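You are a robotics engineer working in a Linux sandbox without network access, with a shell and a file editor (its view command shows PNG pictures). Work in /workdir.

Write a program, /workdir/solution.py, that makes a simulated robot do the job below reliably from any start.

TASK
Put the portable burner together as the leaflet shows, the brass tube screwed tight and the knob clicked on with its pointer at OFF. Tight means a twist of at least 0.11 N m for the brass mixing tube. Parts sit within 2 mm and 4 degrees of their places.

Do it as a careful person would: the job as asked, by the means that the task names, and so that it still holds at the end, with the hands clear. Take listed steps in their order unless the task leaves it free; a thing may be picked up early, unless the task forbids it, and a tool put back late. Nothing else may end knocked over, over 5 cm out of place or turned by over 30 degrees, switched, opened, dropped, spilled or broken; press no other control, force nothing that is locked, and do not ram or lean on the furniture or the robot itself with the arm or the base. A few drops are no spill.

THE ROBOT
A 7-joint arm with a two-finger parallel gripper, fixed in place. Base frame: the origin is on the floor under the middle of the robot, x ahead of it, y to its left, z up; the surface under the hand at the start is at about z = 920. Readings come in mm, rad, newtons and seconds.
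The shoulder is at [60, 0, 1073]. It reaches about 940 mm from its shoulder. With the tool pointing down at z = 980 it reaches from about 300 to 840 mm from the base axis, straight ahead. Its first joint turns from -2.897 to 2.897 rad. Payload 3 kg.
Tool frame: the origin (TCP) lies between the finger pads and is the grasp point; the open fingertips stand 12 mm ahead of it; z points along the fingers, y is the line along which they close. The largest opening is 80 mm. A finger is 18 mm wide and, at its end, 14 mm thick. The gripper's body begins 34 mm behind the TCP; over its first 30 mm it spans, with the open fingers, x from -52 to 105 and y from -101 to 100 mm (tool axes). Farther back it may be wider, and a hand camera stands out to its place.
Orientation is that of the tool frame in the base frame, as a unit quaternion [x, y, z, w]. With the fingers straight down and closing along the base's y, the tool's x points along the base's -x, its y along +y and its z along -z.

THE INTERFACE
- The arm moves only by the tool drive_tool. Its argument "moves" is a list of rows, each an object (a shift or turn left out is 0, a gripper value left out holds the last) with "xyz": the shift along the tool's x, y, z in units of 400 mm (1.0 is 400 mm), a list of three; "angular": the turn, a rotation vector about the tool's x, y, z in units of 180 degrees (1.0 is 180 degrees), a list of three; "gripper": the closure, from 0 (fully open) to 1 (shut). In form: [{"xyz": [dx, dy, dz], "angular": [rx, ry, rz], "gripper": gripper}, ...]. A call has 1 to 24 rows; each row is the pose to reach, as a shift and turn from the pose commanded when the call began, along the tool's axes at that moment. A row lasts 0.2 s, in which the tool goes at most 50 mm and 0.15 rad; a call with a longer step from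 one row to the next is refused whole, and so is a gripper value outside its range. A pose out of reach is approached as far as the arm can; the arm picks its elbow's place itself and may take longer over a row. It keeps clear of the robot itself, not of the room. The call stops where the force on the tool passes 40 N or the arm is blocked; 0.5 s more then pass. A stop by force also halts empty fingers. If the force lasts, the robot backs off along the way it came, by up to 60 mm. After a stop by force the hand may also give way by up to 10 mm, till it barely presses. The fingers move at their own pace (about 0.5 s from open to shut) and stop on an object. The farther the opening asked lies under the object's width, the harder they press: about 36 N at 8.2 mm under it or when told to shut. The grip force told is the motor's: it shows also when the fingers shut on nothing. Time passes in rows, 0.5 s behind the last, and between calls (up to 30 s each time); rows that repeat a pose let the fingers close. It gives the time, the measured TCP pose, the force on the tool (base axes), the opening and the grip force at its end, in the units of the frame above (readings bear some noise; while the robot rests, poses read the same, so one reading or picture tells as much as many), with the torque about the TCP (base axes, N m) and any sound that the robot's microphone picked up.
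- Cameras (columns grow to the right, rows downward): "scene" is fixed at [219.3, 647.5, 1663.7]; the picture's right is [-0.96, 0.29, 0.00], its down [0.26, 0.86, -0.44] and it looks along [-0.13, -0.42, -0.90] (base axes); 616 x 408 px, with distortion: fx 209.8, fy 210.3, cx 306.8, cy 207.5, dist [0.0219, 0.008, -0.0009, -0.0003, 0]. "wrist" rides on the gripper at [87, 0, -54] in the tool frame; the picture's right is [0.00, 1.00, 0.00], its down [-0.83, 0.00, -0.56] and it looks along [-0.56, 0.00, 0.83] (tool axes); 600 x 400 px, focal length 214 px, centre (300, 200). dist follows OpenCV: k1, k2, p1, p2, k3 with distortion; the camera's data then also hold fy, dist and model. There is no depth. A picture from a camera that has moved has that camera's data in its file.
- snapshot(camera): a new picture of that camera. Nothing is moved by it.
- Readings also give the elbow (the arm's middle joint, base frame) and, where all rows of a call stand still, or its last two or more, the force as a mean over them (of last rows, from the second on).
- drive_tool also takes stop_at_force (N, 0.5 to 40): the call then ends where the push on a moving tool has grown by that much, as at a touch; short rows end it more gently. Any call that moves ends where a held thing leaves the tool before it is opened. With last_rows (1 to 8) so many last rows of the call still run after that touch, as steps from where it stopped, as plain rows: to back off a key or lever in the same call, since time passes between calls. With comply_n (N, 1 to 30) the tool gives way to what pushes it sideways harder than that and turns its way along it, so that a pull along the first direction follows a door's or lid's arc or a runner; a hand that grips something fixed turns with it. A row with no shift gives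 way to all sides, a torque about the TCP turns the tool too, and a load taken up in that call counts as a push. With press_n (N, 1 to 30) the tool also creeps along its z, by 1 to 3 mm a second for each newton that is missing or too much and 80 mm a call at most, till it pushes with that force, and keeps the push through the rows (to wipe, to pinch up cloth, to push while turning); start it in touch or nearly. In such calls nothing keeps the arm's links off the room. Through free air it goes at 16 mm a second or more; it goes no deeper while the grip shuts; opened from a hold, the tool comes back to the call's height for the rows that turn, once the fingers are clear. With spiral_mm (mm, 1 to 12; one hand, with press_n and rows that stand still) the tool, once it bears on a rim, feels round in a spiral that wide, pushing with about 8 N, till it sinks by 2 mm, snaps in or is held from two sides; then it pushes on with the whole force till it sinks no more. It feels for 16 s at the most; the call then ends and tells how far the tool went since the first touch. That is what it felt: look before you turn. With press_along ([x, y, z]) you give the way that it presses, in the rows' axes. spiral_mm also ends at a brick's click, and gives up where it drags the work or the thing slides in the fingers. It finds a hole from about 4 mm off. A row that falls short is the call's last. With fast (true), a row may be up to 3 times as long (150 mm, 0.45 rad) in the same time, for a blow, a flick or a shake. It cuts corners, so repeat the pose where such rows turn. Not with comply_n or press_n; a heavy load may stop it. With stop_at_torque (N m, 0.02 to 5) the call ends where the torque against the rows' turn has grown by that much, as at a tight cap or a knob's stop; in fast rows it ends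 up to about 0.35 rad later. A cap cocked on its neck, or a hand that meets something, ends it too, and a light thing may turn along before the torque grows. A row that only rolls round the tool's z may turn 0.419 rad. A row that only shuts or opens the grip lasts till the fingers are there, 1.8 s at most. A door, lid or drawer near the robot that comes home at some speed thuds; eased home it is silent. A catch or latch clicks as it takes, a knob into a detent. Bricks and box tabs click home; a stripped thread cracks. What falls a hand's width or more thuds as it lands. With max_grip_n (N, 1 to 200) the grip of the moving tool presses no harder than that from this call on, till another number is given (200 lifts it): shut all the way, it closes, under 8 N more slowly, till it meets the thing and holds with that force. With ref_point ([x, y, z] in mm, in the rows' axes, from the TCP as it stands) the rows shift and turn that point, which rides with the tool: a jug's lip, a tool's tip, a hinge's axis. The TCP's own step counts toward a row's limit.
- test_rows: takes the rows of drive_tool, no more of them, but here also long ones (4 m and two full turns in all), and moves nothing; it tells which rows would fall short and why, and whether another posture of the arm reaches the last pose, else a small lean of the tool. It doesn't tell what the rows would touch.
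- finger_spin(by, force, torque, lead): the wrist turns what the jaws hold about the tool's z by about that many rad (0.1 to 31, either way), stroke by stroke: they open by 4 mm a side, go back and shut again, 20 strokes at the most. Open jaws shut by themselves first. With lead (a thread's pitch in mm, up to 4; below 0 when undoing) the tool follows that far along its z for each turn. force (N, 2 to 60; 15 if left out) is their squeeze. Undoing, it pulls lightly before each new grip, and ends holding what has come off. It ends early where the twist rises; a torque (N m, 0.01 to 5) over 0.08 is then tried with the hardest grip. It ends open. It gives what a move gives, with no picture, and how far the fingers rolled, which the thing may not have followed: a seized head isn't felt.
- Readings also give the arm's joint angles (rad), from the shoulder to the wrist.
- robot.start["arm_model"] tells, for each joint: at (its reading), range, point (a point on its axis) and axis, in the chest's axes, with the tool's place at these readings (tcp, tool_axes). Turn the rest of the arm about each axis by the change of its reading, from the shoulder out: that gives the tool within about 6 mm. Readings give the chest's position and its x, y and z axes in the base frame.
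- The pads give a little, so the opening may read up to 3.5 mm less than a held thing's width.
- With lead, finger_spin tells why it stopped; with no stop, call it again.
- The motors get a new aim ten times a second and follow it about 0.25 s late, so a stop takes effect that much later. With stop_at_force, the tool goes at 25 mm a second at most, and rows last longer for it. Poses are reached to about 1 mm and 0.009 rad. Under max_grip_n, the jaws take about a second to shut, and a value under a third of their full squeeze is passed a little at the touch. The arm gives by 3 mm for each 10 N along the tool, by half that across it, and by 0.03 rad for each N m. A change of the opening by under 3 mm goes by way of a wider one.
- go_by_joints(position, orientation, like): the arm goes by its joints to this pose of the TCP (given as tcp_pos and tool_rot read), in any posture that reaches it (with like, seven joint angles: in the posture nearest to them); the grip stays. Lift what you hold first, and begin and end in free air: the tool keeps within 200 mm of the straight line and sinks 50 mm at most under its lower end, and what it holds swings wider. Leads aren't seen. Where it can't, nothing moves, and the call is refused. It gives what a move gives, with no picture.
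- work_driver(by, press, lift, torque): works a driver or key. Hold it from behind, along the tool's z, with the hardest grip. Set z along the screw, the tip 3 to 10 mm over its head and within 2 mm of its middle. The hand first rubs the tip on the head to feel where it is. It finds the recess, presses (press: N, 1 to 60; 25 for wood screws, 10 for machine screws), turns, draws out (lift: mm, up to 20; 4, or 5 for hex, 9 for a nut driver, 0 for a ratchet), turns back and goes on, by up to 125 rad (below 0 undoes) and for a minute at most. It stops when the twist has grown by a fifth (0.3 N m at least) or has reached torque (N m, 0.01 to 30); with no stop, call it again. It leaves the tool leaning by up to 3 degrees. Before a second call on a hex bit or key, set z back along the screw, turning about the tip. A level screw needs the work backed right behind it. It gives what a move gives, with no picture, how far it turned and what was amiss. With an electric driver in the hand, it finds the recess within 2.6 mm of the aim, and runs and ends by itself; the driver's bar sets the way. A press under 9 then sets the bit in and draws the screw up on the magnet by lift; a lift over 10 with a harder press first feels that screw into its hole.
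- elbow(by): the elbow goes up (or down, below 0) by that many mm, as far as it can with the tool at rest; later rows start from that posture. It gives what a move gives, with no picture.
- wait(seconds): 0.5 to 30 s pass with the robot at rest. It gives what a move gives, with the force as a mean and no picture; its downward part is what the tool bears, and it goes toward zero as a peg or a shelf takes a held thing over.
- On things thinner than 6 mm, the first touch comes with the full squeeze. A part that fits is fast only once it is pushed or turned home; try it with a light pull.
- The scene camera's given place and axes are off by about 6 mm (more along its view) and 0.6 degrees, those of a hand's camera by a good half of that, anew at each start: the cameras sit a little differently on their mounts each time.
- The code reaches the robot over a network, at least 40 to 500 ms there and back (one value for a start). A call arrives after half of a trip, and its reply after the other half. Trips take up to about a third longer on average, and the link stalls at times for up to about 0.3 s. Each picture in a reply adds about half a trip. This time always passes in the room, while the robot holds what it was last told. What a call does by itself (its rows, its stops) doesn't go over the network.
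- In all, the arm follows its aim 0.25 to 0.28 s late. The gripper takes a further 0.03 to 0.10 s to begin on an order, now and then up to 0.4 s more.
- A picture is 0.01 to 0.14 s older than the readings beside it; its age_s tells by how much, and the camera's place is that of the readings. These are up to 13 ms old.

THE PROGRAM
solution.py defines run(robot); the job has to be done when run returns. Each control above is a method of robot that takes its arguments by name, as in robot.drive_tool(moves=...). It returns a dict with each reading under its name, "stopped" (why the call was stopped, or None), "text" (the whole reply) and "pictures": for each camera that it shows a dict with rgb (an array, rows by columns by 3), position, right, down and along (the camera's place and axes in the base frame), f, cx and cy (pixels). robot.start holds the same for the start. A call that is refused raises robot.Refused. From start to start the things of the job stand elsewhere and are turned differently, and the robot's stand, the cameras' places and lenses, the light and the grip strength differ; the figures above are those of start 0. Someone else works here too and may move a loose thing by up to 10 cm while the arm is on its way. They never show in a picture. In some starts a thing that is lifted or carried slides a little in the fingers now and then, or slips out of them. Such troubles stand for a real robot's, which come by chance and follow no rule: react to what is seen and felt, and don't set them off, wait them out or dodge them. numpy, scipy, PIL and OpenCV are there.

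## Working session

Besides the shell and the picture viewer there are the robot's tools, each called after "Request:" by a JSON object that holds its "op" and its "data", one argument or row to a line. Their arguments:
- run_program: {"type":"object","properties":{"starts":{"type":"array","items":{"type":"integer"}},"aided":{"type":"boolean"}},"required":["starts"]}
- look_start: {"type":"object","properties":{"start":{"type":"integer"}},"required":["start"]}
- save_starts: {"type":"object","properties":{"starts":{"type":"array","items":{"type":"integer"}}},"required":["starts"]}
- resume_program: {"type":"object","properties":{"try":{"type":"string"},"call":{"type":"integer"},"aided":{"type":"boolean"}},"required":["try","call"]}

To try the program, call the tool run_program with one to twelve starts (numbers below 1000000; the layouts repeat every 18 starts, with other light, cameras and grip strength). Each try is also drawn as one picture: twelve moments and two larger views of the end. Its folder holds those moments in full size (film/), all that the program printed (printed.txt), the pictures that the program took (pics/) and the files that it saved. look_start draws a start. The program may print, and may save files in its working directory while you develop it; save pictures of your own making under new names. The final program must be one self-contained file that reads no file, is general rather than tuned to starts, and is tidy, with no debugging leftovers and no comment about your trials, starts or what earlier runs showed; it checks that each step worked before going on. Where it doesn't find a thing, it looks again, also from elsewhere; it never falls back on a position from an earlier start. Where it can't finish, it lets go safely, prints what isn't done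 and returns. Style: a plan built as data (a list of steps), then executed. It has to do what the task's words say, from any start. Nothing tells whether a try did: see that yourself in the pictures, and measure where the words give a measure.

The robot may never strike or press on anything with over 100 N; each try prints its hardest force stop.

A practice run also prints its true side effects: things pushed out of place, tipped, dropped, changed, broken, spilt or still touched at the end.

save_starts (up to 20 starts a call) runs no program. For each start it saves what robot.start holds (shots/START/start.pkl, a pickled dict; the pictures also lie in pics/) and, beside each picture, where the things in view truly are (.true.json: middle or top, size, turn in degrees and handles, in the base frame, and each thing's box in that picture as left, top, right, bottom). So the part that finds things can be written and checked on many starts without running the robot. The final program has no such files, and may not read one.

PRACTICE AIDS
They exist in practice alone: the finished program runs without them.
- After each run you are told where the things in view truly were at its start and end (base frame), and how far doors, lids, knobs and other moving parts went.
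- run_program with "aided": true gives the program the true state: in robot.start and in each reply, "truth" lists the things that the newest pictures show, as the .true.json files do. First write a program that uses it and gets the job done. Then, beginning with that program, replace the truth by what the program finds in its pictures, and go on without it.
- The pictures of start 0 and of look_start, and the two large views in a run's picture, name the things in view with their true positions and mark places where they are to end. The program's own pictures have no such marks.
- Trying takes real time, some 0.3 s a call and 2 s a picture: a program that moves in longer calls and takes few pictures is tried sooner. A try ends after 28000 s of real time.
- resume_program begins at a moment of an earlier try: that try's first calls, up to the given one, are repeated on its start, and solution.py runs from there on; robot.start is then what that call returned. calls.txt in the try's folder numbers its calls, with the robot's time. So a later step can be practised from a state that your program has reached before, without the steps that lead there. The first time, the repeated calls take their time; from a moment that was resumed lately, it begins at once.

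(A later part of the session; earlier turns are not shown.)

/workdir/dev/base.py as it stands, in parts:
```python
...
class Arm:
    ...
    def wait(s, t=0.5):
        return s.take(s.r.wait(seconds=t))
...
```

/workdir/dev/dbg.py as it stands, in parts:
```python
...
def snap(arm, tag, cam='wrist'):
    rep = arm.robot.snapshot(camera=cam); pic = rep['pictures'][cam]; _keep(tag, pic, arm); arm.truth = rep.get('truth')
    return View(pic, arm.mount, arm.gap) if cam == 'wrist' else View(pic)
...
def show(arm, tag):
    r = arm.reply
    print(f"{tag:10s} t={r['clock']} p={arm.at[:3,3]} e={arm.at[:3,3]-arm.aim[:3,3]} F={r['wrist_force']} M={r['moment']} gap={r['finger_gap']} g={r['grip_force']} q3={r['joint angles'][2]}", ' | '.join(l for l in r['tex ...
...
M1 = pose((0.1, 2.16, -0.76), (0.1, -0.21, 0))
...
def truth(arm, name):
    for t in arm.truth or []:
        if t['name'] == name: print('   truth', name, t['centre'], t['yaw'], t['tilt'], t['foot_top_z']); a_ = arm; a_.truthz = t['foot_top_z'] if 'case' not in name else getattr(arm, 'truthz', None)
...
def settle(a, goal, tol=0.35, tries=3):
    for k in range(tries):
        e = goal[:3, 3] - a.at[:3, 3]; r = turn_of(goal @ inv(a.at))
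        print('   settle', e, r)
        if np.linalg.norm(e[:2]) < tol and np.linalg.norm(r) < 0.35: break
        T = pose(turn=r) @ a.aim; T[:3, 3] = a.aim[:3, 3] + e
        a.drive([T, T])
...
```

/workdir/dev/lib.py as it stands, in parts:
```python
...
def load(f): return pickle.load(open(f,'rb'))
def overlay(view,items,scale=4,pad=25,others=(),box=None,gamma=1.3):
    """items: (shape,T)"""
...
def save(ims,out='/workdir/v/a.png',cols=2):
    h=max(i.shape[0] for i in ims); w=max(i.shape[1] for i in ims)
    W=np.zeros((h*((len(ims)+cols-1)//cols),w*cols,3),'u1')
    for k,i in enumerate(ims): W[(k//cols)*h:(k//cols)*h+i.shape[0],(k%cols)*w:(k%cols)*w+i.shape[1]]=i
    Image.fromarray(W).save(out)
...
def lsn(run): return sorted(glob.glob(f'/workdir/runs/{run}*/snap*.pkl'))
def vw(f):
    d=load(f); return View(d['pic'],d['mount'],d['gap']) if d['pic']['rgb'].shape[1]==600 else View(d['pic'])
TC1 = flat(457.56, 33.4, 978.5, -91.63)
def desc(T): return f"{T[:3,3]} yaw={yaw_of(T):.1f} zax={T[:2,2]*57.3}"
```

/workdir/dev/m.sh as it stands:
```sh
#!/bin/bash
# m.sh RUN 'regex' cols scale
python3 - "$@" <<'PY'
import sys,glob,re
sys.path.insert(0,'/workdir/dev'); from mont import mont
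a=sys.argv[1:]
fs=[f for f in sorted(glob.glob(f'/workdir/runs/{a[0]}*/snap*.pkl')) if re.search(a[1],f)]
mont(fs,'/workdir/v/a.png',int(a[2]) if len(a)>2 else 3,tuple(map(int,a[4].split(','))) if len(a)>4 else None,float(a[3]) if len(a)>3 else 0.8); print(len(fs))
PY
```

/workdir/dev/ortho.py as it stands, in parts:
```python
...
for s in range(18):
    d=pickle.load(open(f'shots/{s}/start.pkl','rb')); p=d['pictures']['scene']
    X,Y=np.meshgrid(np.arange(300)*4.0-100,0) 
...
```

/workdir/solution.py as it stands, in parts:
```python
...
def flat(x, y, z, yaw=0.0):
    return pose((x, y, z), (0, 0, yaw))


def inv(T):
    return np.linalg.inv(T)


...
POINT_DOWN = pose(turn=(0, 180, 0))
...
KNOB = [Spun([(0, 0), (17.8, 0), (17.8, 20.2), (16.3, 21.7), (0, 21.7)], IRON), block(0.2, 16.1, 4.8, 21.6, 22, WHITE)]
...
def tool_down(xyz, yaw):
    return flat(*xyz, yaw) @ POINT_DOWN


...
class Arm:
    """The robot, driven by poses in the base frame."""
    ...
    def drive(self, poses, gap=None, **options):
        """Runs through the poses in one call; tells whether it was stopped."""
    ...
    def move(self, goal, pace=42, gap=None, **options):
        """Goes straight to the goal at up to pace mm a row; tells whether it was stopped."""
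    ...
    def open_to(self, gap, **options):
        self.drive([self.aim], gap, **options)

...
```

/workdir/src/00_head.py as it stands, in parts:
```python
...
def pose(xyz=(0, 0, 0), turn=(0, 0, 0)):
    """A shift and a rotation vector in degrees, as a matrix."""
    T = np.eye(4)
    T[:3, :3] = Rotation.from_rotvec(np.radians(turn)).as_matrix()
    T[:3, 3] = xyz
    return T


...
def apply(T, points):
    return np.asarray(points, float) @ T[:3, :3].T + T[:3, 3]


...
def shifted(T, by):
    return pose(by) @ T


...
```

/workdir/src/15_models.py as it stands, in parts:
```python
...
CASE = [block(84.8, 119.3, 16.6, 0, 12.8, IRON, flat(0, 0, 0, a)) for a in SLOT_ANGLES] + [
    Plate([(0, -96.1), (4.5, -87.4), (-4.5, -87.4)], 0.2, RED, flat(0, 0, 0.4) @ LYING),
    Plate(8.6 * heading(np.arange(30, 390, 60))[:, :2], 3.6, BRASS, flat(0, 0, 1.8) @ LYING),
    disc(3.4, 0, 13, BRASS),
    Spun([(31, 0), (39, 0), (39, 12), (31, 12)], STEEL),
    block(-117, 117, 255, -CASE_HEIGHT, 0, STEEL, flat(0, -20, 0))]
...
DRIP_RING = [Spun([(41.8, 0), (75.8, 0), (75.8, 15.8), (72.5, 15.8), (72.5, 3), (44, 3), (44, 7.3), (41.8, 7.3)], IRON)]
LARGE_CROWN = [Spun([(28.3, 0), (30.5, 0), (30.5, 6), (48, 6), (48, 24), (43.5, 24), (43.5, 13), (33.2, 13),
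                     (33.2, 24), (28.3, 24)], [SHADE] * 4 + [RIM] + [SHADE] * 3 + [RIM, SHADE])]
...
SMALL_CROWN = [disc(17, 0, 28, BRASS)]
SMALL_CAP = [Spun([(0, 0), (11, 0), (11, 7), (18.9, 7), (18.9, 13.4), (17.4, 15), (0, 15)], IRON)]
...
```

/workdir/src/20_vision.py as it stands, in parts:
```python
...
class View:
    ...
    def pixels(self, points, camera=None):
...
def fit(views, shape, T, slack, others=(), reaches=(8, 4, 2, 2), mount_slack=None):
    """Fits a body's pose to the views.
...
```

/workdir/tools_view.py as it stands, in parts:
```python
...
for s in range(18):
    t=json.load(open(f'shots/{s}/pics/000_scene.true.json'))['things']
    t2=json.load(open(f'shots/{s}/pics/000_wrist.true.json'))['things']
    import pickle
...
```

View /workdir/v/a.png

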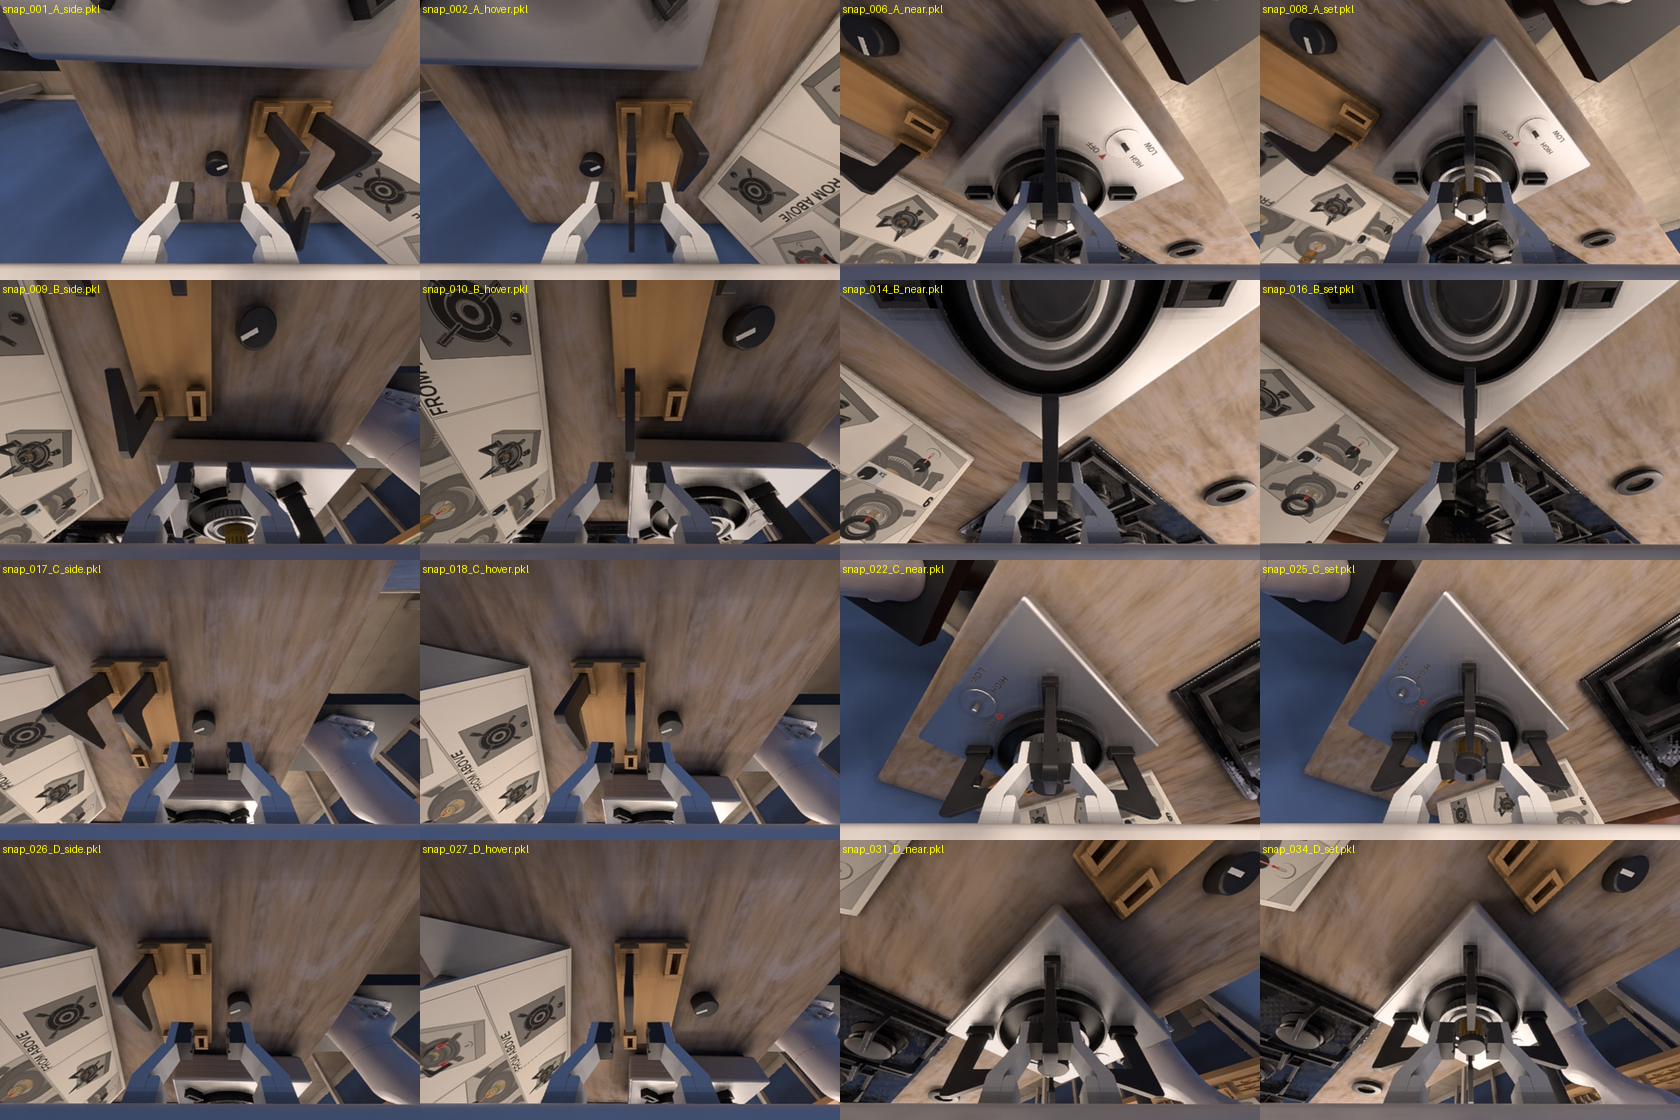

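```bash
cd /workdir && cat > /tmp/o.py <<'EOF'
exec(open('/workdir/dev/lib.py').read())
ims=[]
base=[(CASE,TC1),(DRIP_RING,TC1),(LARGE_CROWN,shifted(TC1,(0,0,4)))]
for f in lsn('009')[-1:]+lsn('010'):
    if not any(k in f for k in ('over','set','touch','spiral')): continue
    v=vw(f); T=shifted(TC1,(0,0,41.5))
    r=fit([v],SMALL_CAP,T,[2,2,0,0,0,0],base+[(SMALL_CROWN,shifted(TC1,(0,0,20)))]); print(f[-22:],desc(r.pose),r.share,r.count)
    p=v.pixels(apply(T,(0,0,8))).astype(int)
    if 40<p[1]<380:
        ims.append(overlay(v,[(SMALL_CAP,T)],2.5,others=base,box=(p[0]-60,max(p[1]-60,0),p[0]+60,p[1]+60)))
save(ims,cols=5)
EOF
python3 /tmp/o.py; ls runs/010_start1/pics | head; ls runs/010_start1/film
```

```text
all burner cap_set.pkl [ 457.94   33.55 1020.  ] yaw=-91.6 zax=[0. 0.] 0.9714285714285714 35
1/snap_002_A_hover.pkl [ 457.56   33.4  1020.  ] yaw=-91.6 zax=[0. 0.] 0.0 0
t1/snap_005_A_over.pkl [ 457.48   33.28 1020.  ] yaw=-91.6 zax=[0. 0.] 0.3 10
1/snap_007_A_touch.pkl [ 457.38   32.99 1020.  ] yaw=-91.6 zax=[0. 0.] 0.18181818181818182 11
rt1/snap_008_A_set.pkl [ 455.82   33.36 1020.  ] yaw=-91.6 zax=[0. 0.] 0.9090909090909091 33
1/snap_010_B_hover.pkl [ 457.56   33.4  1020.  ] yaw=-91.6 zax=[0. 0.] 0.0 0
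t1/snap_013_B_over.pkl [ 457.23   32.1  1020.  ] yaw=-91.6 zax=[0. 0.] 0.13636363636363635 22
1/snap_015_B_touch.pkl [ 457.84   34.81 1020.  ] yaw=-91.6 zax=[0. 0.] 0.08333333333333333 12
rt1/snap_016_B_set.pkl [ 456.22   31.76 1020.  ] yaw=-91.6 zax=[0. 0.] 0.3333333333333333 24
1/snap_018_C_hover.pkl [ 457.56   33.4  1020.  ] yaw=-91.6 zax=[0. 0.] 0.0 0
t1/snap_021_C_over.pkl [ 458.22   32.88 1020.  ] yaw=-91.6 zax=[0. 0.] 0.3 10
1/snap_023_C_touch.pkl [ 456.62   33.08 1020.  ] yaw=-91.6 zax=[0. 0.] 0.6666666666666666 15
/snap_024_C_spiral.pkl [ 457.37   33.91 1020.  ] yaw=-91.6 zax=[0. 0.] 0.3 10
rt1/snap_025_C_set.pkl [ 455.9    33.41 1020.  ] yaw=-91.6 zax=[0. 0.] 1.0 31
1/snap_027_D_hover.pkl [ 457.56   33.4  1020.  ] yaw=-91.6 zax=[0. 0.] 0.0 0
t1/snap_030_D_over.pkl [ 457.27   34.02 1020.  ] yaw=-91.6 zax=[0. 0.] 0.2727272727272727 11
1/snap_032_D_touch.pkl [ 457.25   33.15 1020.  ] yaw=-91.6 zax=[0. 0.] 0.3333333333333333 12
/snap_033_D_spiral.pkl [ 456.04   32.65 1020.  ] yaw=-91.6 zax=[0. 0.] 0.5384615384615384 13
rt1/snap_034_D_set.pkl [ 455.33   33.52 1020.  ] yaw=-91.6 zax=[0. 0.] 1.0 33
115_wrist.json
115_wrist.png
118_wrist.json
118_wrist.png
124_wrist.json
124_wrist.png
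128_wrist.json
128_wrist.png
131_wrist.json
131_wrist.png
00_159s.png
01_177s.png
02_188s.png
03_212s.png
04_223s.png
05_249s.png
06_263s.png
07_292s.png
08_309s.png
09_346s.png
10_365s.png
11_397s.png
```

View /workdir/v/a.png

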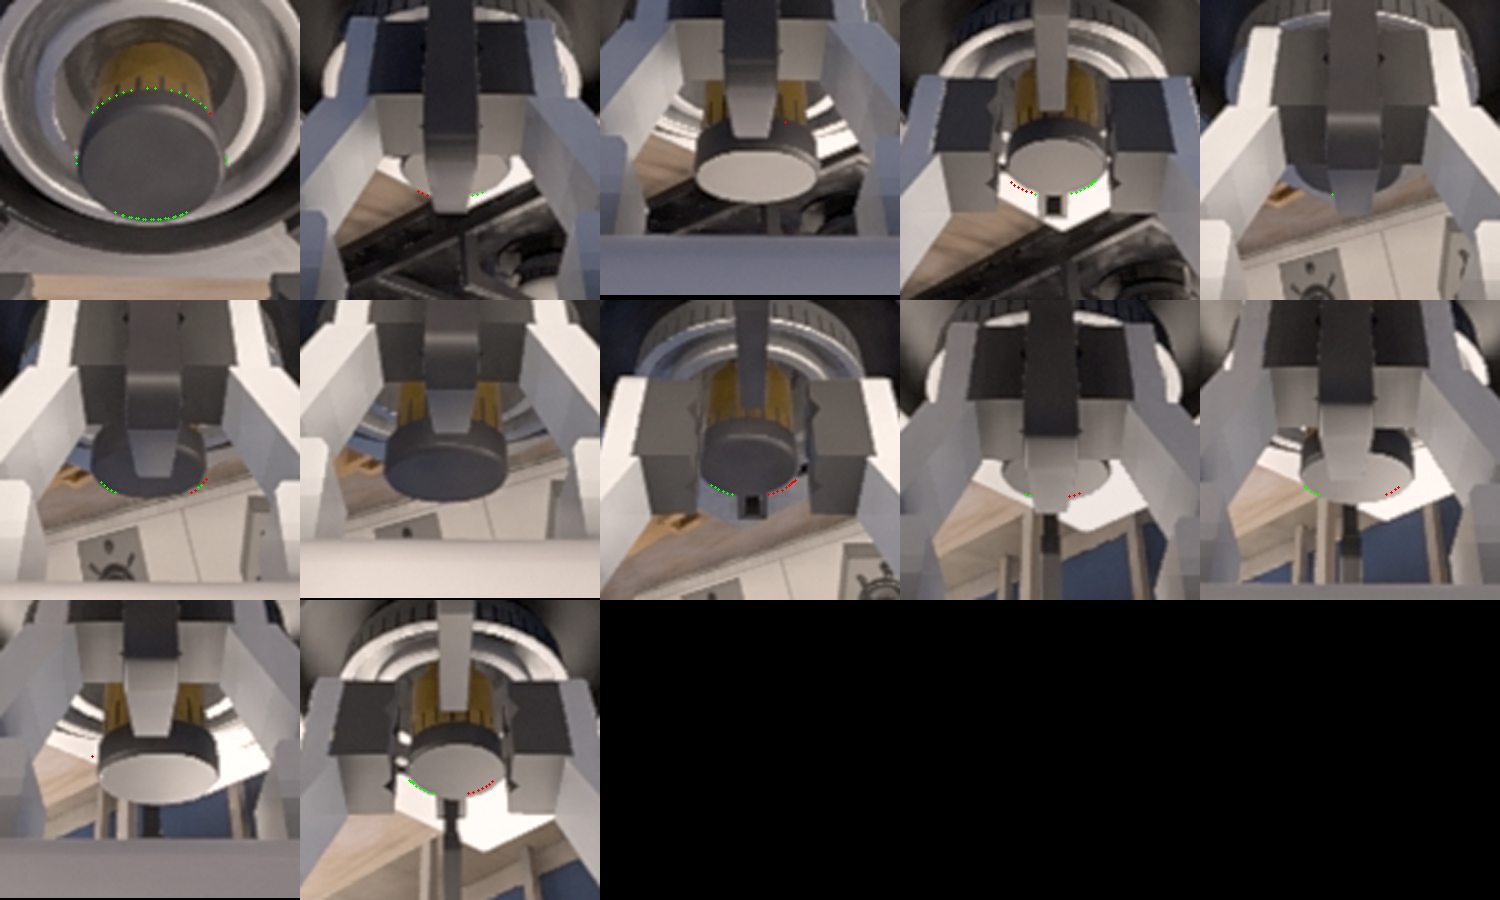

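```bash
cd /workdir && cat > dev/e9.py <<'EOF'
def run(robot):
    a = Arm(robot); a.mount = M1
    base = [(CASE, TC1), (DRIP_RING, TC1), (LARGE_CROWN, shifted(TC1, (0, 0, 4))), (SMALL_CROWN, shifted(TC1, (0, 0, 20)))]
    for k in range(9):
        v = snap(a, 'w'); r = fit([v], SMALL_CAP, shifted(TC1, (0, 0, 41.5)), [2, 2, 0, 0, 0, 0], base); print(desc(r.pose), r.share, r.count)
        truth(a, 'small burner cap'); truth(a, 'small burner crown')
        robot.wait(seconds=5 if k < 5 else 15)
EOF
cat src/*.py dev/dbg.py dev/e9.py > solution.py; python3 -c "import solution"
```

```text
(no output)
```

Request:
{"op": "resume_program", "data": {
  "try": "009_start1",
  "call": 89,
  "aided": true
}}

```text
start 1: the program ran to its end; ended at 312 s after 18 calls; force stops 0; side effects: none; picture: runs/011_start1/film.png
truly, at the start (base frame, mm): portable burner case middle [438.0, 34.0, 957.0], turned -92.0 degrees; drip ring middle [419.0, 264.0, 928.0], turned -80.0 degrees; large burner crown middle [428.0, 441.0, 932.0], turned 70.0 degrees; cap ring middle [431.0, 574.0, 927.0], turned 6.0 degrees; small burner crown middle [446.0, -144.0, 934.0], turned 121.0 degrees; small burner cap middle [351.0, -272.0, 927.0], turned -118.0 degrees; wok support finger middle [511.0, -173.0, 974.0], turned 90.0 degrees; wok support finger middle [565.0, -173.0, 974.0], turned 90.0 degrees; wok support finger middle [511.0, -284.0, 974.0], turned -90.0 degrees; wok support finger middle [565.0, -284.0, 974.0], turned -90.0 degrees; brass mixing tube middle [361.0, -135.0, 934.0], turned 93.0 degrees; gas knob middle [451.0, -230.0, 931.0], turned -62.0 degrees; finger rest middle [538.0, -229.0, 932.0], turned -90.0 degrees; portable burner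 leaflet middle [779.0, -136.0, 1053.0], turned -103.0 degrees
truly, at the end (base frame, mm): portable burner case middle [438.0, 34.0, 957.0], turned -92.0 degrees; drip ring middle [458.0, 33.0, 986.0], turned -79.0 degrees; large burner crown middle [457.0, 33.0, 994.0], turned 69.0 degrees; cap ring middle [431.0, 574.0, 927.0], turned 6.0 degrees; small burner crown middle [456.0, 34.0, 1012.0], turned 126.0 degrees; small burner cap middle [455.0, 33.0, 1028.0], turned -119.0 degrees; wok support finger middle [511.0, -173.0, 974.0], turned 90.0 degrees; wok support finger middle [565.0, -173.0, 974.0], turned 90.0 degrees; wok support finger middle [511.0, -284.0, 974.0], turned -90.0 degrees; wok support finger middle [565.0, -284.0, 974.0], turned -90.0 degrees; gas knob middle [451.0, -230.0, 931.0], turned -62.0 degrees; finger rest middle [538.0, -229.0, 932.0], turned -90.0 degrees; portable burner leaflet middle [779.0, -136.0, 1053.0], turned -103.0 degrees
[ 455.71   33.45 1020.  ] yaw=-91.6 zax=[0. 0.] 0.782608695652174 23
   truth small burner cap [455.0, 33.0, 1028.0] -119.0 0 [1020.0, 1035.0]
   truth small burner crown [456.0, 34.0, 1012.0] 126.0 0 [998.0, 1026.0]
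[ 455.62   33.43 1020.  ] yaw=-91.6 zax=[0. 0.] 0.782608695652174 23
   truth small burner cap [455.0, 33.0, 1028.0] -119.0 0 [1020.0, 1035.0]
   truth small burner crown [456.0, 34.0, 1012.0] 126.0 0 [998.0, 1026.0]
[ 455.7    33.43 1020.  ] yaw=-91.6 zax=[0. 0.] 0.782608695652174 23
   truth small burner cap [455.0, 33.0, 1028.0] -119.0 0 [1020.0, 1035.0]
   truth small burner crown [456.0, 34.0, 1012.0] 126.0 0 [998.0, 1026.0]
[ 455.66   33.43 1020.  ] yaw=-91.6 zax=[0. 0.] 0.8260869565217391 23
   truth small burner cap [455.0, 33.0, 1028.0] -119.0 0 [1020.0, 1035.0]
   truth small burner crown [456.0, 34.0, 1012.0] 126.0 0 [998.0, 1026.0]
[ 455.68   33.45 1020.  ] yaw=-91.6 zax=[0. 0.] 0.782608695652174 23
   truth small burner cap [455.0, 33.0, 1028.0] -119.0 0 [1020.0, 1035.0]
   truth small burner crown [456.0, 34.0, 1012.0] 126.0 0 [998.0, 1026.0]
[ 455.67   33.43 1020.  ] yaw=-91.6 zax=[0. 0.] 0.8260869565217391 23
   truth small burner cap [455.0, 33.0, 1028.0] -119.0 0 [1020.0, 1035.0]
   truth small burner crown [456.0, 34.0, 1012.0] 126.0 0 [998.0, 1026.0]
[ 455.65   33.45 1020.  ] yaw=-91.6 zax=[0. 0.] 0.7391304347826086 23
   truth small burner cap [455.0, 33.0, 1028.0] -119.0 0 [1020.0, 1035.0]
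   truth small burner crown [456.0, 34.0, 1012.0] 126.0 0 [998.0, 1026.0]
[ 455.7    33.43 1020.  ] yaw=-91.6 zax=[0. 0.] 0.782608695652174 23
   truth small burner cap [455.0, 33.0, 1028.0] -119.0 0 [1020.0, 1035.0]
   truth small burner crown [456.0, 34.0, 1012.0] 126.0 0 [998.0, 1026.0]
[ 455.67   33.42 1020.  ] yaw=-91.6 zax=[0. 0.] 0.8260869565217391 23
   truth small burner cap [455.0, 33.0, 1028.0] -119.0 0 [1020.0, 1035.0]
   truth small burner crown [456.0, 34.0, 1012.0] 126.0 0 [998.0, 1026.0]
```

```bash
cd /workdir; cat runs/011_start1/printed.txt | cut -c1-200; tail -2 runs/010_start1/calls.txt
```

```text
[ 455.71   33.45 1020.  ] yaw=-91.6 zax=[0. 0.] 0.782608695652174 23
   truth small burner cap [455.0, 33.0, 1028.0] -119.0 0 [1020.0, 1035.0]
   truth small burner crown [456.0, 34.0, 1012.0] 126.0 0 [998.0, 1026.0]
[ 455.62   33.43 1020.  ] yaw=-91.6 zax=[0. 0.] 0.782608695652174 23
   truth small burner cap [455.0, 33.0, 1028.0] -119.0 0 [1020.0, 1035.0]
   truth small burner crown [456.0, 34.0, 1012.0] 126.0 0 [998.0, 1026.0]
[ 455.7    33.43 1020.  ] yaw=-91.6 zax=[0. 0.] 0.782608695652174 23
   truth small burner cap [455.0, 33.0, 1028.0] -119.0 0 [1020.0, 1035.0]
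   truth small burner crown [456.0, 34.0, 1012.0] 126.0 0 [998.0, 1026.0]
[ 455.66   33.43 1020.  ] yaw=-91.6 zax=[0. 0.] 0.8260869565217391 23
   truth small burner cap [455.0, 33.0, 1028.0] -119.0 0 [1020.0, 1035.0]
   truth small burner crown [456.0, 34.0, 1012.0] 126.0 0 [998.0, 1026.0]
[ 455.68   33.45 1020.  ] yaw=-91.6 zax=[0. 0.] 0.782608695652174 23
   truth small burner cap [455.0, 33.0, 1028.0] -119.0 0 [1020.0, 1035.0]
   truth small burner crown [456.0, 34.0, 1012.0] 126.0 0 [998.0, 1026.0]
[ 455.67   33.43 1020.  ] yaw=-91.6 zax=[0. 0.] 0.8260869565217391 23
   truth small burner cap [455.0, 33.0, 1028.0] -119.0 0 [1020.0, 1035.0]
   truth small burner crown [456.0, 34.0, 1012.0] 126.0 0 [998.0, 1026.0]
[ 455.65   33.45 1020.  ] yaw=-91.6 zax=[0. 0.] 0.7391304347826086 23
   truth small burner cap [455.0, 33.0, 1028.0] -119.0 0 [1020.0, 1035.0]
   truth small burner crown [456.0, 34.0, 1012.0] 126.0 0 [998.0, 1026.0]
[ 455.7    33.43 1020.  ] yaw=-91.6 zax=[0. 0.] 0.782608695652174 23
   truth small burner cap [455.0, 33.0, 1028.0] -119.0 0 [1020.0, 1035.0]
   truth small burner crown [456.0, 34.0, 1012.0] 126.0 0 [998.0, 1026.0]
[ 455.67   33.42 1020.  ] yaw=-91.6 zax=[0. 0.] 0.8260869565217391 23
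   truth small burner cap [455.0, 33.0, 1028.0] -119.0 0 [1020.0, 1035.0]
   truth small burner crown [456.0, 34.0, 1012.0] 126.0 0 [998.0, 1026.0]
192 396.4 s drive_tool
193 396.6 s snapshot
```

```bash
cd /workdir && cat > dev/e10.py <<'EOF'
def run(robot):
    a = Arm(robot); a.mount = M1
    base = [(CASE, TC1), (DRIP_RING, TC1), (LARGE_CROWN, shifted(TC1, (0, 0, 4)))]
    for k, (p, yaw) in enumerate([((338, 36, 1030), 0), ((338, 36, 1020), 90), ((338, 36, 1020), 170)]):
        a.move(tool_down((338, 36, 1090), yaw)); a.move(tool_down(p, yaw)); snap(a, f'stem{k}')
    a.move(tool_down((338, 36, 1100), 90))
    T = flat(451, -230, 920, 28)
    a.move(tool_down((451, -230, 1100), 0), gap=50); a.move(tool_down((451, -230, 990), 0))
    v = snap(a, 'hover'); f = fit([v], KNOB, T, [3, 3, 0, 0, 0, 8]); T = f.pose; print(desc(T), f.share, f.count)
    G = tool_down(apply(T, (0, 0, 22)), 0)
    a.move(G, stop_at_force=6); settle(a, G, tries=1); a.open_to(0); show(a, 'shut')
    v = snap(a, 'shut'); H = inv(v.tool) @ T; print('H0', desc(H @ POINT_DOWN))
    a.move(shifted(G, (0, 0, 130)), 25)
    v = snap(a, 'held'); f = fit([v], KNOB, v.tool @ H, [1, 1, 1, 1, 1, 4]); H = inv(v.tool) @ f.pose; print('H1', desc(H @ POINT_DOWN), f.share, f.count)
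    S = TC1 @ flat(0, -120, 0, 90)
    P = S @ inv(H)
    a.move(shifted(P, (0, 0, 60))); a.move(shifted(P, (0, 0, 22)), 20)
    v = snap(a, 'over'); c = fit([v], CASE, TC1, [2, 2, 0, 0, 0, 1], base[1:] + [(KNOB, v.tool @ H)]); print('case', desc(c.pose), c.share, c.count)
    settle(a, shifted(P, (0, 0, 20))); show(a, 'near')
    a.move(shifted(a.aim, (0, 0, -24)), 2, stop_at_force=3); show(a, 'touch')
    v = snap(a, 'touch'); print('foot', desc(inv(S) @ v.tool @ H)); truth(a, 'gas knob')
    for n in (5, 10, 15, 22):
        a.drive([a.aim] * 8, press_n=n); show(a, f'press{n}')
        v = snap(a, 'press'); print('foot', desc(inv(S) @ v.tool @ H)); truth(a, 'gas knob')
    a.move(shifted(a.aim, (0, 0, 7)), 1); show(a, 'ease')
    a.move(shifted(a.aim, (0, 0, 4)), 1, stop_at_force=3); show(a, 'pull'); v = snap(a, 'pull'); truth(a, 'gas knob')
    a.open_to(46); show(a, 'open')
    a.move(shifted(a.aim, (0, 0, 45)), 10); show(a, 'off')
    v = snap(a, 'set'); truth(a, 'gas knob'); truth(a, 'portable burner case')
    f = fit([v], KNOB, shifted(S, (0, 0, 3)), [1, 1, 2, 1, 1, 4], base); print('set', desc(inv(S) @ f.pose), f.share, f.count)
EOF
cat src/*.py dev/dbg.py dev/e10.py > solution.py; python3 -c "import solution"
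```

```text
(no output)
```

Request:
{"op": "resume_program", "data": {
  "try": "009_start1",
  "call": 89,
  "aided": true
}}

```text
start 1: the program ran to its end; ended at 281 s after 40 calls; force stops 0; side effects: none; picture: runs/012_start1/film.png
truly, at the start (base frame, mm): portable burner case middle [438.0, 34.0, 957.0], turned -92.0 degrees; drip ring middle [419.0, 264.0, 928.0], turned -80.0 degrees; large burner crown middle [428.0, 441.0, 932.0], turned 70.0 degrees; cap ring middle [431.0, 574.0, 927.0], turned 6.0 degrees; small burner crown middle [446.0, -144.0, 934.0], turned 121.0 degrees; small burner cap middle [351.0, -272.0, 927.0], turned -118.0 degrees; wok support finger middle [511.0, -173.0, 974.0], turned 90.0 degrees; wok support finger middle [565.0, -173.0, 974.0], turned 90.0 degrees; wok support finger middle [511.0, -284.0, 974.0], turned -90.0 degrees; wok support finger middle [565.0, -284.0, 974.0], turned -90.0 degrees; brass mixing tube middle [361.0, -135.0, 934.0], turned 93.0 degrees; gas knob middle [451.0, -230.0, 931.0], turned -62.0 degrees; finger rest middle [538.0, -229.0, 932.0], turned -90.0 degrees; portable burner leaflet middle [779.0, -136.0, 1053.0], turned -103.0 degrees
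truly, at the end (base frame, mm): portable burner case middle [438.0, 34.0, 957.0], turned -92.0 degrees; drip ring middle [457.0, 33.0, 986.0], turned -79.0 degrees; large burner crown middle [457.0, 33.0, 994.0], turned 69.0 degrees; cap ring middle [431.0, 574.0, 927.0], turned 6.0 degrees; small burner crown middle [456.0, 34.0, 1012.0], turned 126.0 degrees; small burner cap middle [455.0, 33.0, 1028.0], turned -119.0 degrees; wok support finger middle [511.0, -173.0, 974.0], turned 90.0 degrees; wok support finger middle [565.0, -173.0, 974.0], turned 90.0 degrees; wok support finger middle [511.0, -284.0, 974.0], turned -90.0 degrees; wok support finger middle [565.0, -284.0, 974.0], turned -90.0 degrees; gas knob middle [339.0, 37.0, 991.0], turned -90.0 degrees; finger rest middle [538.0, -229.0, 932.0], turned -90.0 degrees
53] F=[-0.8, -0.9, -0.4] M=[0.0, -0.04, 0.01] gap=35.0 g=34.3 q3=0.124 
touch      t=259.4 p=[ 338.5   37.4 1014.1] e=[0. 0. 0.] F=[-0.1, 0.6, -0.5] M=[0.01, 0.0, 0.0] gap=35.0 g=33.7 q3=0.127 stopped in row 6: the force on the tool changed by as much as was asked; the commanded pose now lies on the row's line, as far along as the tool got
foot [ 1.16  0.27 13.63] yaw=0.5 zax=[ 0.08 -0.31]
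   truth gas knob [338.0, 37.0, 1003.0] -90.0 0 [992.0, 1014.0]
press5     t=262.2 p=[ 338.6   36.9 1008.6] e=[0. 0. 0.] F=[4.3, 2.1, 0.6] M=[0.04, -0.08, 0.02] gap=35.0 g=33.9 q3=0.127 mean force: [2.9, 0.15, 1.43]
foot [1.61 0.04 8.25] yaw=0.5 zax=[-0.17 -0.35]
   truth gas knob [339.0, 37.0, 998.0] -90.0 0 [986.0, 1009.0]
press10    t=265.0 p=[ 339.1   36.9 1002.2] e=[0. 0. 0.] F=[5.3, -0.8, 8.0] M=[-0.13, 0.05, 0.03] gap=35.0 g=33.9 q3=0.133 mean force: [3.89, -0.76, 7.08] | heard: snap
foot [ 2.13 -0.05  1.83] yaw=0.5 zax=[-0.2  -0.13]
   truth gas knob [339.0, 37.0, 991.0] -90.0 0 [980.0, 1002.0]
press15    t=267.8 p=[ 339.1   36.9 1002.2] e=[0. 0. 0.] F=[3.2, -2.0, 13.3] M=[-0.06, 0.02, 0.02] gap=35.0 g=34.4 q3=0.133 mean force: [2.6, -0.56, 14.29]
foot [ 2.09 -0.02  1.78] yaw=0.5 zax=[-0.25 -0.16]
   truth gas knob [339.0, 37.0, 991.0] -90.0 0 [980.0, 1002.0]
press22    t=270.6 p=[ 339.1   36.9 1002.1] e=[0. 0. 0.] F=[-0.6, -1.2, 22.6] M=[-0.05, 0.08, -0.02] gap=35.0 g=33.8 q3=0.131 mean force: [-1.53, 0.25, 21.43]
foot [ 2.37 -0.1   1.7 ] yaw=0.5 zax=[-0.38 -0.25]
   truth gas knob [339.0, 37.0, 991.0] -90.0 0 [980.0, 1002.0]
ease       t=274.0 p=[ 339.1   36.9 1002.1] e=[0. 0. 0.] F=[2.5, 1.7, 7.2] M=[-0.03, -0.09, 0.02] gap=35.0 g=33.5 q3=0.129 
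pull       t=275.6 p=[ 339.1   36.9 1002.1] e=[0. 0. 0.] F=[5.4, -2.0, -1.9] M=[0.05, 0.0, 0.03] gap=35.0 g=33.8 q3=0.129 stopped in row 4: the force on the tool changed by as much as was asked; the commanded pose now lies on the row's line, as far along as the tool got
   truth gas knob [339.0, 37.0, 991.0] -90.0 0 [980.0, 1002.0]
open       t=277.6 p=[ 339.1   36.9 1002.1] e=[ 0. -0.  0.] F=[-1.2, 0.1, -0.3] M=[-0.01, -0.01, 0.0] gap=45.9 g=0.0 q3=0.129 mean force: [0.17, 0.11, 0.05]
off        t=280.0 p=[ 338.2   36.4 1047.1] e=[-0.68 -0.38  0.  ] F=[-0.2, 0.5, 0.8] M=[0.02, 0.01, -0.04] gap=45.9 g=0.1 q3=0.119 
   truth gas knob [339.0, 37.0, 991.0] -90.0 0 [980.0, 1002.0]
   truth portable burner case [438.0, 34.0, 957.0] -92.0 0 [920.0, 994.0]
set [0.32 1.33 3.77] yaw=-1.7 zax=[-0.02 -0.33] 0.803921568627451 102
```

```bash
cd /workdir; cat runs/012_start1/printed.txt | cut -c1-360; dev/m.sh 012 'stem|hover|held|over|touch|pull|set' 3 1.8 150,100,450,330
```

```text
[ 451.14 -229.89  920.  ] yaw=27.2 zax=[0. 0.] 0.9313725490196079 102
   settle [-0.16  0.31 -0.3 ] [-0.11 -0.   -0.11]
shut       t=245.3 p=[ 451.4 -230.3  942.1] e=[ 0.17 -0.25  0.02] F=[1.1, -0.1, 2.3] M=[0.02, -0.03, 0.01] gap=35.0 g=33.3 q3=-0.429 mean force: [0.1, -0.13, 1.5]
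H0 [ 0.43  0.79 22.02] yaw=-27.0 zax=[-0.06 -0.18]
H1 [-0.29  0.   21.96] yaw=-26.6 zax=[ 0.19 -0.07] 0.8305084745762712 59
case [457.5   33.42 978.5 ] yaw=-91.7 zax=[0. 0.] 0.9857142857142858 70
   settle [-0.52 -0.44 -1.25] [ 0.11 -0.12  0.15]
   settle [-0.12  0.16  0.35] [-0.    0.38  0.04]
   settle [ 0.18  0.36 -0.75] [ 0.19 -0.26  0.15]
near       t=257.4 p=[ 337.2   36.8 1019.7] e=[ 0.06 -0.25 -0.53] F=[-0.8, -0.9, -0.4] M=[0.0, -0.04, 0.01] gap=35.0 g=34.3 q3=0.124 
touch      t=259.4 p=[ 338.5   37.4 1014.1] e=[0. 0. 0.] F=[-0.1, 0.6, -0.5] M=[0.01, 0.0, 0.0] gap=35.0 g=33.7 q3=0.127 stopped in row 6: the force on the tool changed by as much as was asked; the commanded pose now lies on the row's line, as far along as the tool got
foot [ 1.16  0.27 13.63] yaw=0.5 zax=[ 0.08 -0.31]
   truth gas knob [338.0, 37.0, 1003.0] -90.0 0 [992.0, 1014.0]
press5     t=262.2 p=[ 338.6   36.9 1008.6] e=[0. 0. 0.] F=[4.3, 2.1, 0.6] M=[0.04, -0.08, 0.02] gap=35.0 g=33.9 q3=0.127 mean force: [2.9, 0.15, 1.43]
foot [1.61 0.04 8.25] yaw=0.5 zax=[-0.17 -0.35]
   truth gas knob [339.0, 37.0, 998.0] -90.0 0 [986.0, 1009.0]
press10    t=265.0 p=[ 339.1   36.9 1002.2] e=[0. 0. 0.] F=[5.3, -0.8, 8.0] M=[-0.13, 0.05, 0.03] gap=35.0 g=33.9 q3=0.133 mean force: [3.89, -0.76, 7.08] | heard: snap
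foot [ 2.13 -0.05  1.83] yaw=0.5 zax=[-0.2  -0.13]
   truth gas knob [339.0, 37.0, 991.0] -90.0 0 [980.0, 1002.0]
press15    t=267.8 p=[ 339.1   36.9 1002.2] e=[0. 0. 0.] F=[3.2, -2.0, 13.3] M=[-0.06, 0.02, 0.02] gap=35.0 g=34.4 q3=0.133 mean force: [2.6, -0.56, 14.29]
foot [ 2.09 -0.02  1.78] yaw=0.5 zax=[-0.25 -0.16]
   truth gas knob [339.0, 37.0, 991.0] -90.0 0 [980.0, 1002.0]
press22    t=270.6 p=[ 339.1   36.9 1002.1] e=[0. 0. 0.] F=[-0.6, -1.2, 22.6] M=[-0.05, 0.08, -0.02] gap=35.0 g=33.8 q3=0.131 mean force: [-1.53, 0.25, 21.43]
foot [ 2.37 -0.1   1.7 ] yaw=0.5 zax=[-0.38 -0.25]
   truth gas knob [339.0, 37.0, 991.0] -90.0 0 [980.0, 1002.0]
ease       t=274.0 p=[ 339.1   36.9 1002.1] e=[0. 0. 0.] F=[2.5, 1.7, 7.2] M=[-0.03, -0.09, 0.02] gap=35.0 g=33.5 q3=0.129 
pull       t=275.6 p=[ 339.1   36.9 1002.1] e=[0. 0. 0.] F=[5.4, -2.0, -1.9] M=[0.05, 0.0, 0.03] gap=35.0 g=33.8 q3=0.129 stopped in row 4: the force on the tool changed by as much as was asked; the commanded pose now lies on the row's line, as far along as the tool got
   truth gas knob [339.0, 37.0, 991.0] -90.0 0 [980.0, 1002.0]
open       t=277.6 p=[ 339.1   36.9 1002.1] e=[ 0. -0.  0.] F=[-1.2, 0.1, -0.3] M=[-0.01, -0.01, 0.0] gap=45.9 g=0.0 q3=0.129 mean force: [0.17, 0.11, 0.05]
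off        t=280.0 p=[ 338.2   36.4 1047.1] e=[-0.68 -0.38  0.  ] F=[-0.2, 0.5, 0.8] M=[0.02, 0.01, -0.04] gap=45.9 g=0.1 q3=0.119 
   truth gas knob [339.0, 37.0, 991.0] -90.0 0 [980.0, 1002.0]
   truth portable burner case [438.0, 34.0, 957.0] -92.0 0 [920.0, 994.0]
set [0.32 1.33 3.77] yaw=-1.7 zax=[-0.02 -0.33] 0.803921568627451 102
9
```

View /workdir/v/a.png

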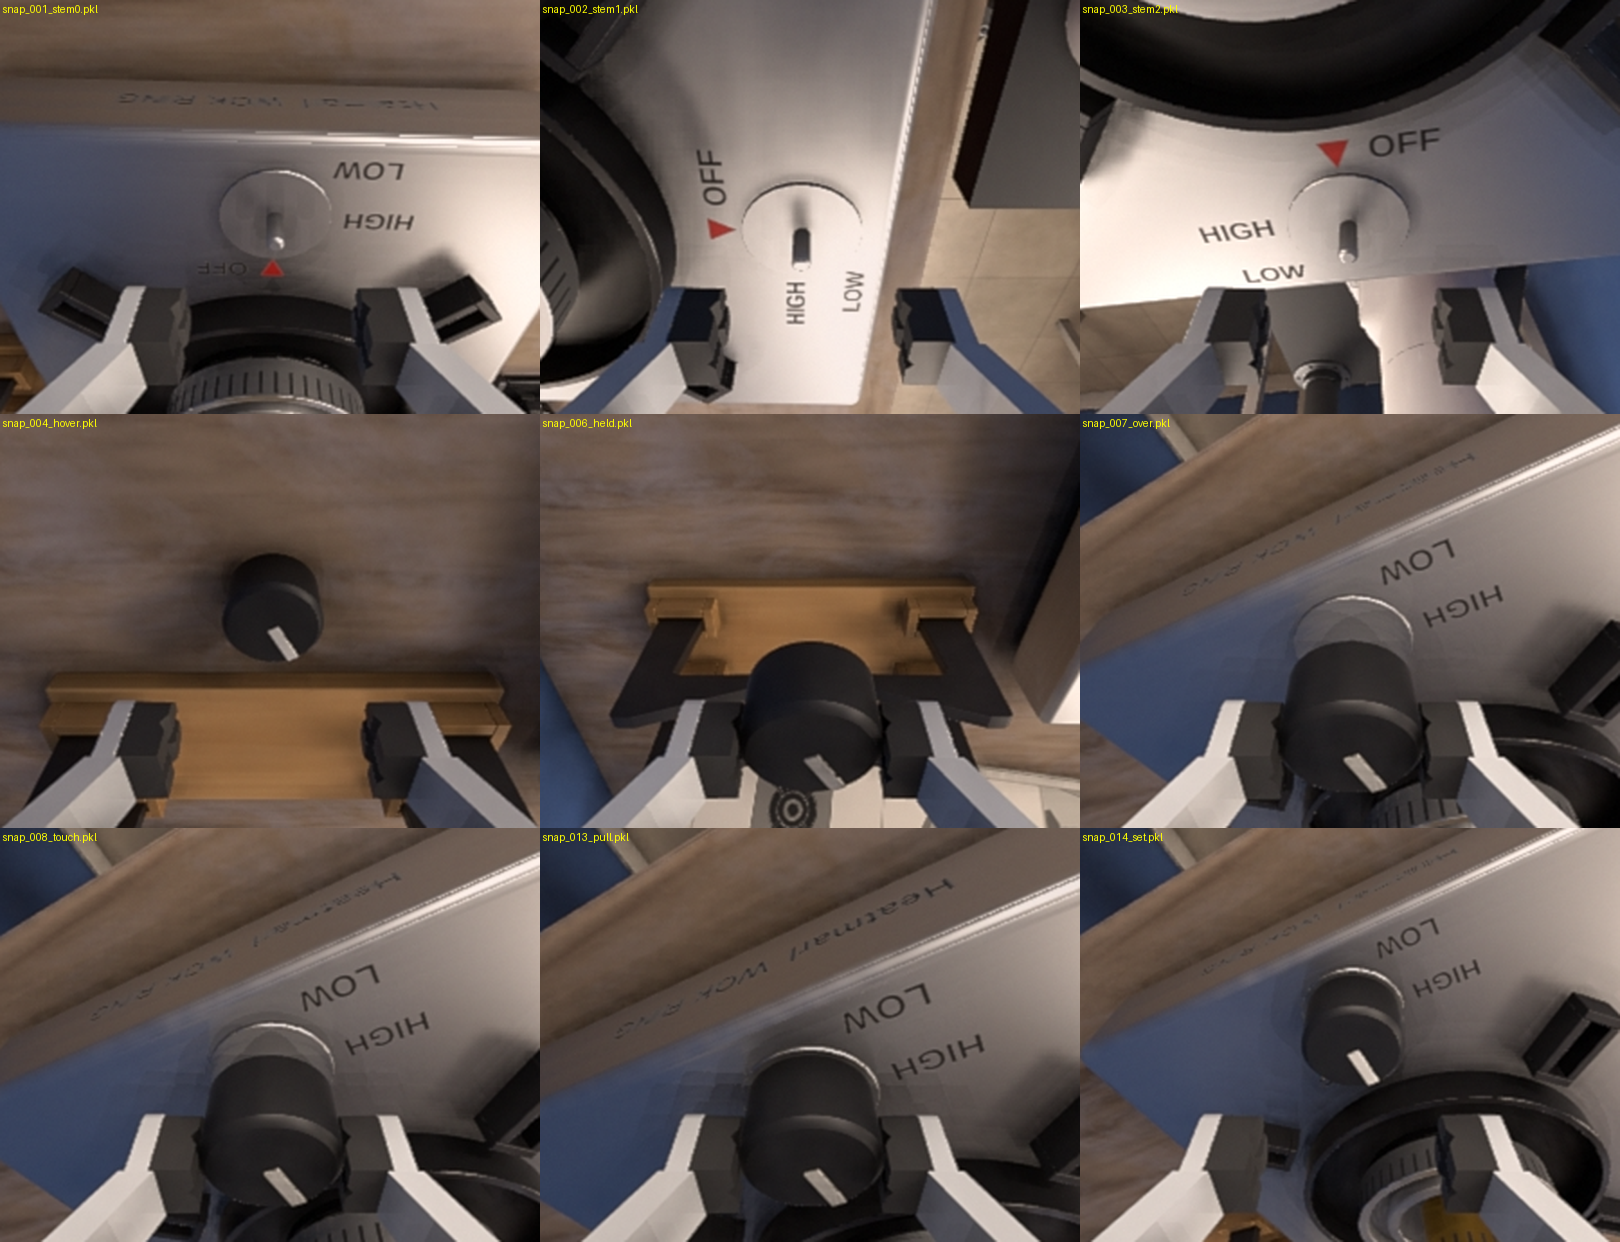

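```bash
cd /workdir && cat > /tmp/o.py <<'EOF'
exec(open('/workdir/dev/lib.py').read())
import json
ims=[]
col={'drip ring':(60,60,60),'large burner crown':(150,150,150),'cap ring':(0,0,0),'small burner crown':(200,150,0),'small burner cap':(0,0,200),'brass mixing tube':(255,200,0),'gas knob':(200,0,0),'wok support finger':(0,0,0),'finger rest':(200,100,0),'portable burner case':(0,150,150),'portable burner leaflet':(0,200,0)}
for s in range(18):
    th=json.load(open(f'shots/{s}/pics/000_scene.true.json'))['things']
    for t in json.load(open(f'shots/{s}/pics/000_wrist.true.json'))['things']:
        if not any(t['centre']==u['centre'] for u in th): th.append(t)
    d=load(f'shots/{s}/start.pkl')
    c=[t for t in th if 'case' in t['name']][0]
    C=flat(*c['centre'][:2],978,c['yaw'])@pose((0,20,0))
    im=np.full((300,420,3),255,'u1'); sc=0.33
    def px(p):
        q=apply(inv(C),p); return np.round(np.stack([230+q[...,0]*sc,140-q[...,1]*sc],-1)).astype(int)
    out=[]
    for t in th:
        T=flat(*t['centre'],t['yaw']); sx,sy,_=t['size']
        if abs(sx-sy)<1: cv2.circle(im,tuple(px(T[:3,3]).tolist()),int(sx/2*sc),col[t['name']],-1 if sx<50 else 2)
        else: cv2.polylines(im,[px(apply(T,np.array([(-1,-1,0),(1,-1,0),(1,1,0),(-1,1,0)])*(sx/2,sy/2,0)))],True,col[t['name']],1)
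        if 'wok' in t['name']: T=T@pose((22,0,0))
        if 'leaf' not in t['name'] and 'rest' not in t['name']: out.append((t['name'].split()[0][:2]+t['name'].split()[-1][:3],int(np.hypot(T[0,3]-60,T[1,3]))))
    cv2.circle(im,tuple(px(np.array([60,0,0.])).tolist()),5,(255,0,255),-1); cv2.circle(im,tuple(px(np.array([60,0,0.])).tolist()),int(770*sc),(255,0,255),1)
    cv2.drawMarker(im,tuple(px(np.array(d['tcp_pos'])).tolist()),(255,0,0)); cv2.putText(im,f"{s} yaw{c['yaw']}",(5,15),0,.5,(0,0,0))
    cv2.rectangle(im,(0,0),(419,299),(0,0,0)); ims.append(im); print(s,' '.join(f'{a}:{b}' for a,b in out))
save(ims,cols=4)
EOF
python3 /tmp/o.py
```

```text
0 pocas:484 drrin:525 lacro:575 carin:706 smcro:576 smcap:484 wofin:638 wofin:687 wofin:718 wofin:762 brtub:638 gakno:576
1 pocas:379 drrin:445 lacro:574 carin:683 smcro:411 smcap:398 wofin:475 wofin:527 wofin:545 wofin:590 brtub:329 gakno:453
2 pocas:448 drrin:468 lacro:574 carin:687 smcro:726 smcap:389 wofin:522 wofin:571 wofin:608 wofin:651 brtub:402 gakno:494
3 pocas:494 drrin:502 lacro:569 carin:701 smcro:596 smcap:424 wofin:678 wofin:732 wofin:708 wofin:761 brtub:517 gakno:680
4 pocas:597 drrin:660 lacro:668 carin:833 smcro:781 smcap:695 wofin:664 wofin:719 wofin:663 wofin:716 brtub:526 gakno:627
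5 pocas:541 drrin:536 lacro:639 carin:780 smcro:647 smcap:574 wofin:700 wofin:753 wofin:740 wofin:791 brtub:459 gakno:664
6 pocas:522 drrin:526 lacro:652 carin:825 smcro:616 smcap:749 wofin:567 wofin:621 wofin:617 wofin:666 brtub:416 gakno:536
7 pocas:460 drrin:460 lacro:532 carin:697 smcro:643 smcap:709 wofin:487 wofin:533 wofin:589 wofin:626 brtub:442 gakno:476
8 pocas:517 drrin:516 lacro:657 carin:699 smcro:643 smcap:532 wofin:534 wofin:586 wofin:601 wofin:647 brtub:484 gakno:437
9 pocas:525 drrin:543 lacro:654 carin:778 smcro:478 smcap:764 wofin:619 wofin:671 wofin:679 wofin:727 brtub:502 gakno:589
10 pocas:538 drrin:488 lacro:628 carin:751 smcro:509 smcap:630 wofin:649 wofin:702 wofin:631 wofin:685 brtub:542 gakno:561
11 pocas:441 drrin:449 lacro:587 carin:656 smcro:532 smcap:457 wofin:592 wofin:645 wofin:625 wofin:676 brtub:367 gakno:459
12 pocas:535 drrin:499 lacro:594 carin:718 smcro:555 smcap:653 wofin:665 wofin:716 wofin:733 wofin:780 brtub:567 gakno:596
13 pocas:527 drrin:487 lacro:601 carin:746 smcro:693 smcap:745 wofin:514 wofin:562 wofin:597 wofin:640 brtub:410 gakno:521
14 pocas:391 drrin:390 lacro:538 carin:700 smcro:377 smcap:419 wofin:519 wofin:553 wofin:647 wofin:676 brtub:346 gakno:478
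15 pocas:533 drrin:570 lacro:661 carin:773 smcro:807 smcap:545 wofin:619 wofin:668 wofin:696 wofin:741 brtub:461 gakno:588
16 pocas:405 drrin:391 lacro:528 carin:623 smcro:439 smcap:487 wofin:565 wofin:614 wofin:648 wofin:691 brtub:461 gakno:511
17 pocas:444 drrin:414 lacro:514 carin:582 smcro:491 smcap:807 wofin:570 wofin:614 wofin:677 wofin:713 brtub:439 gakno:633
```

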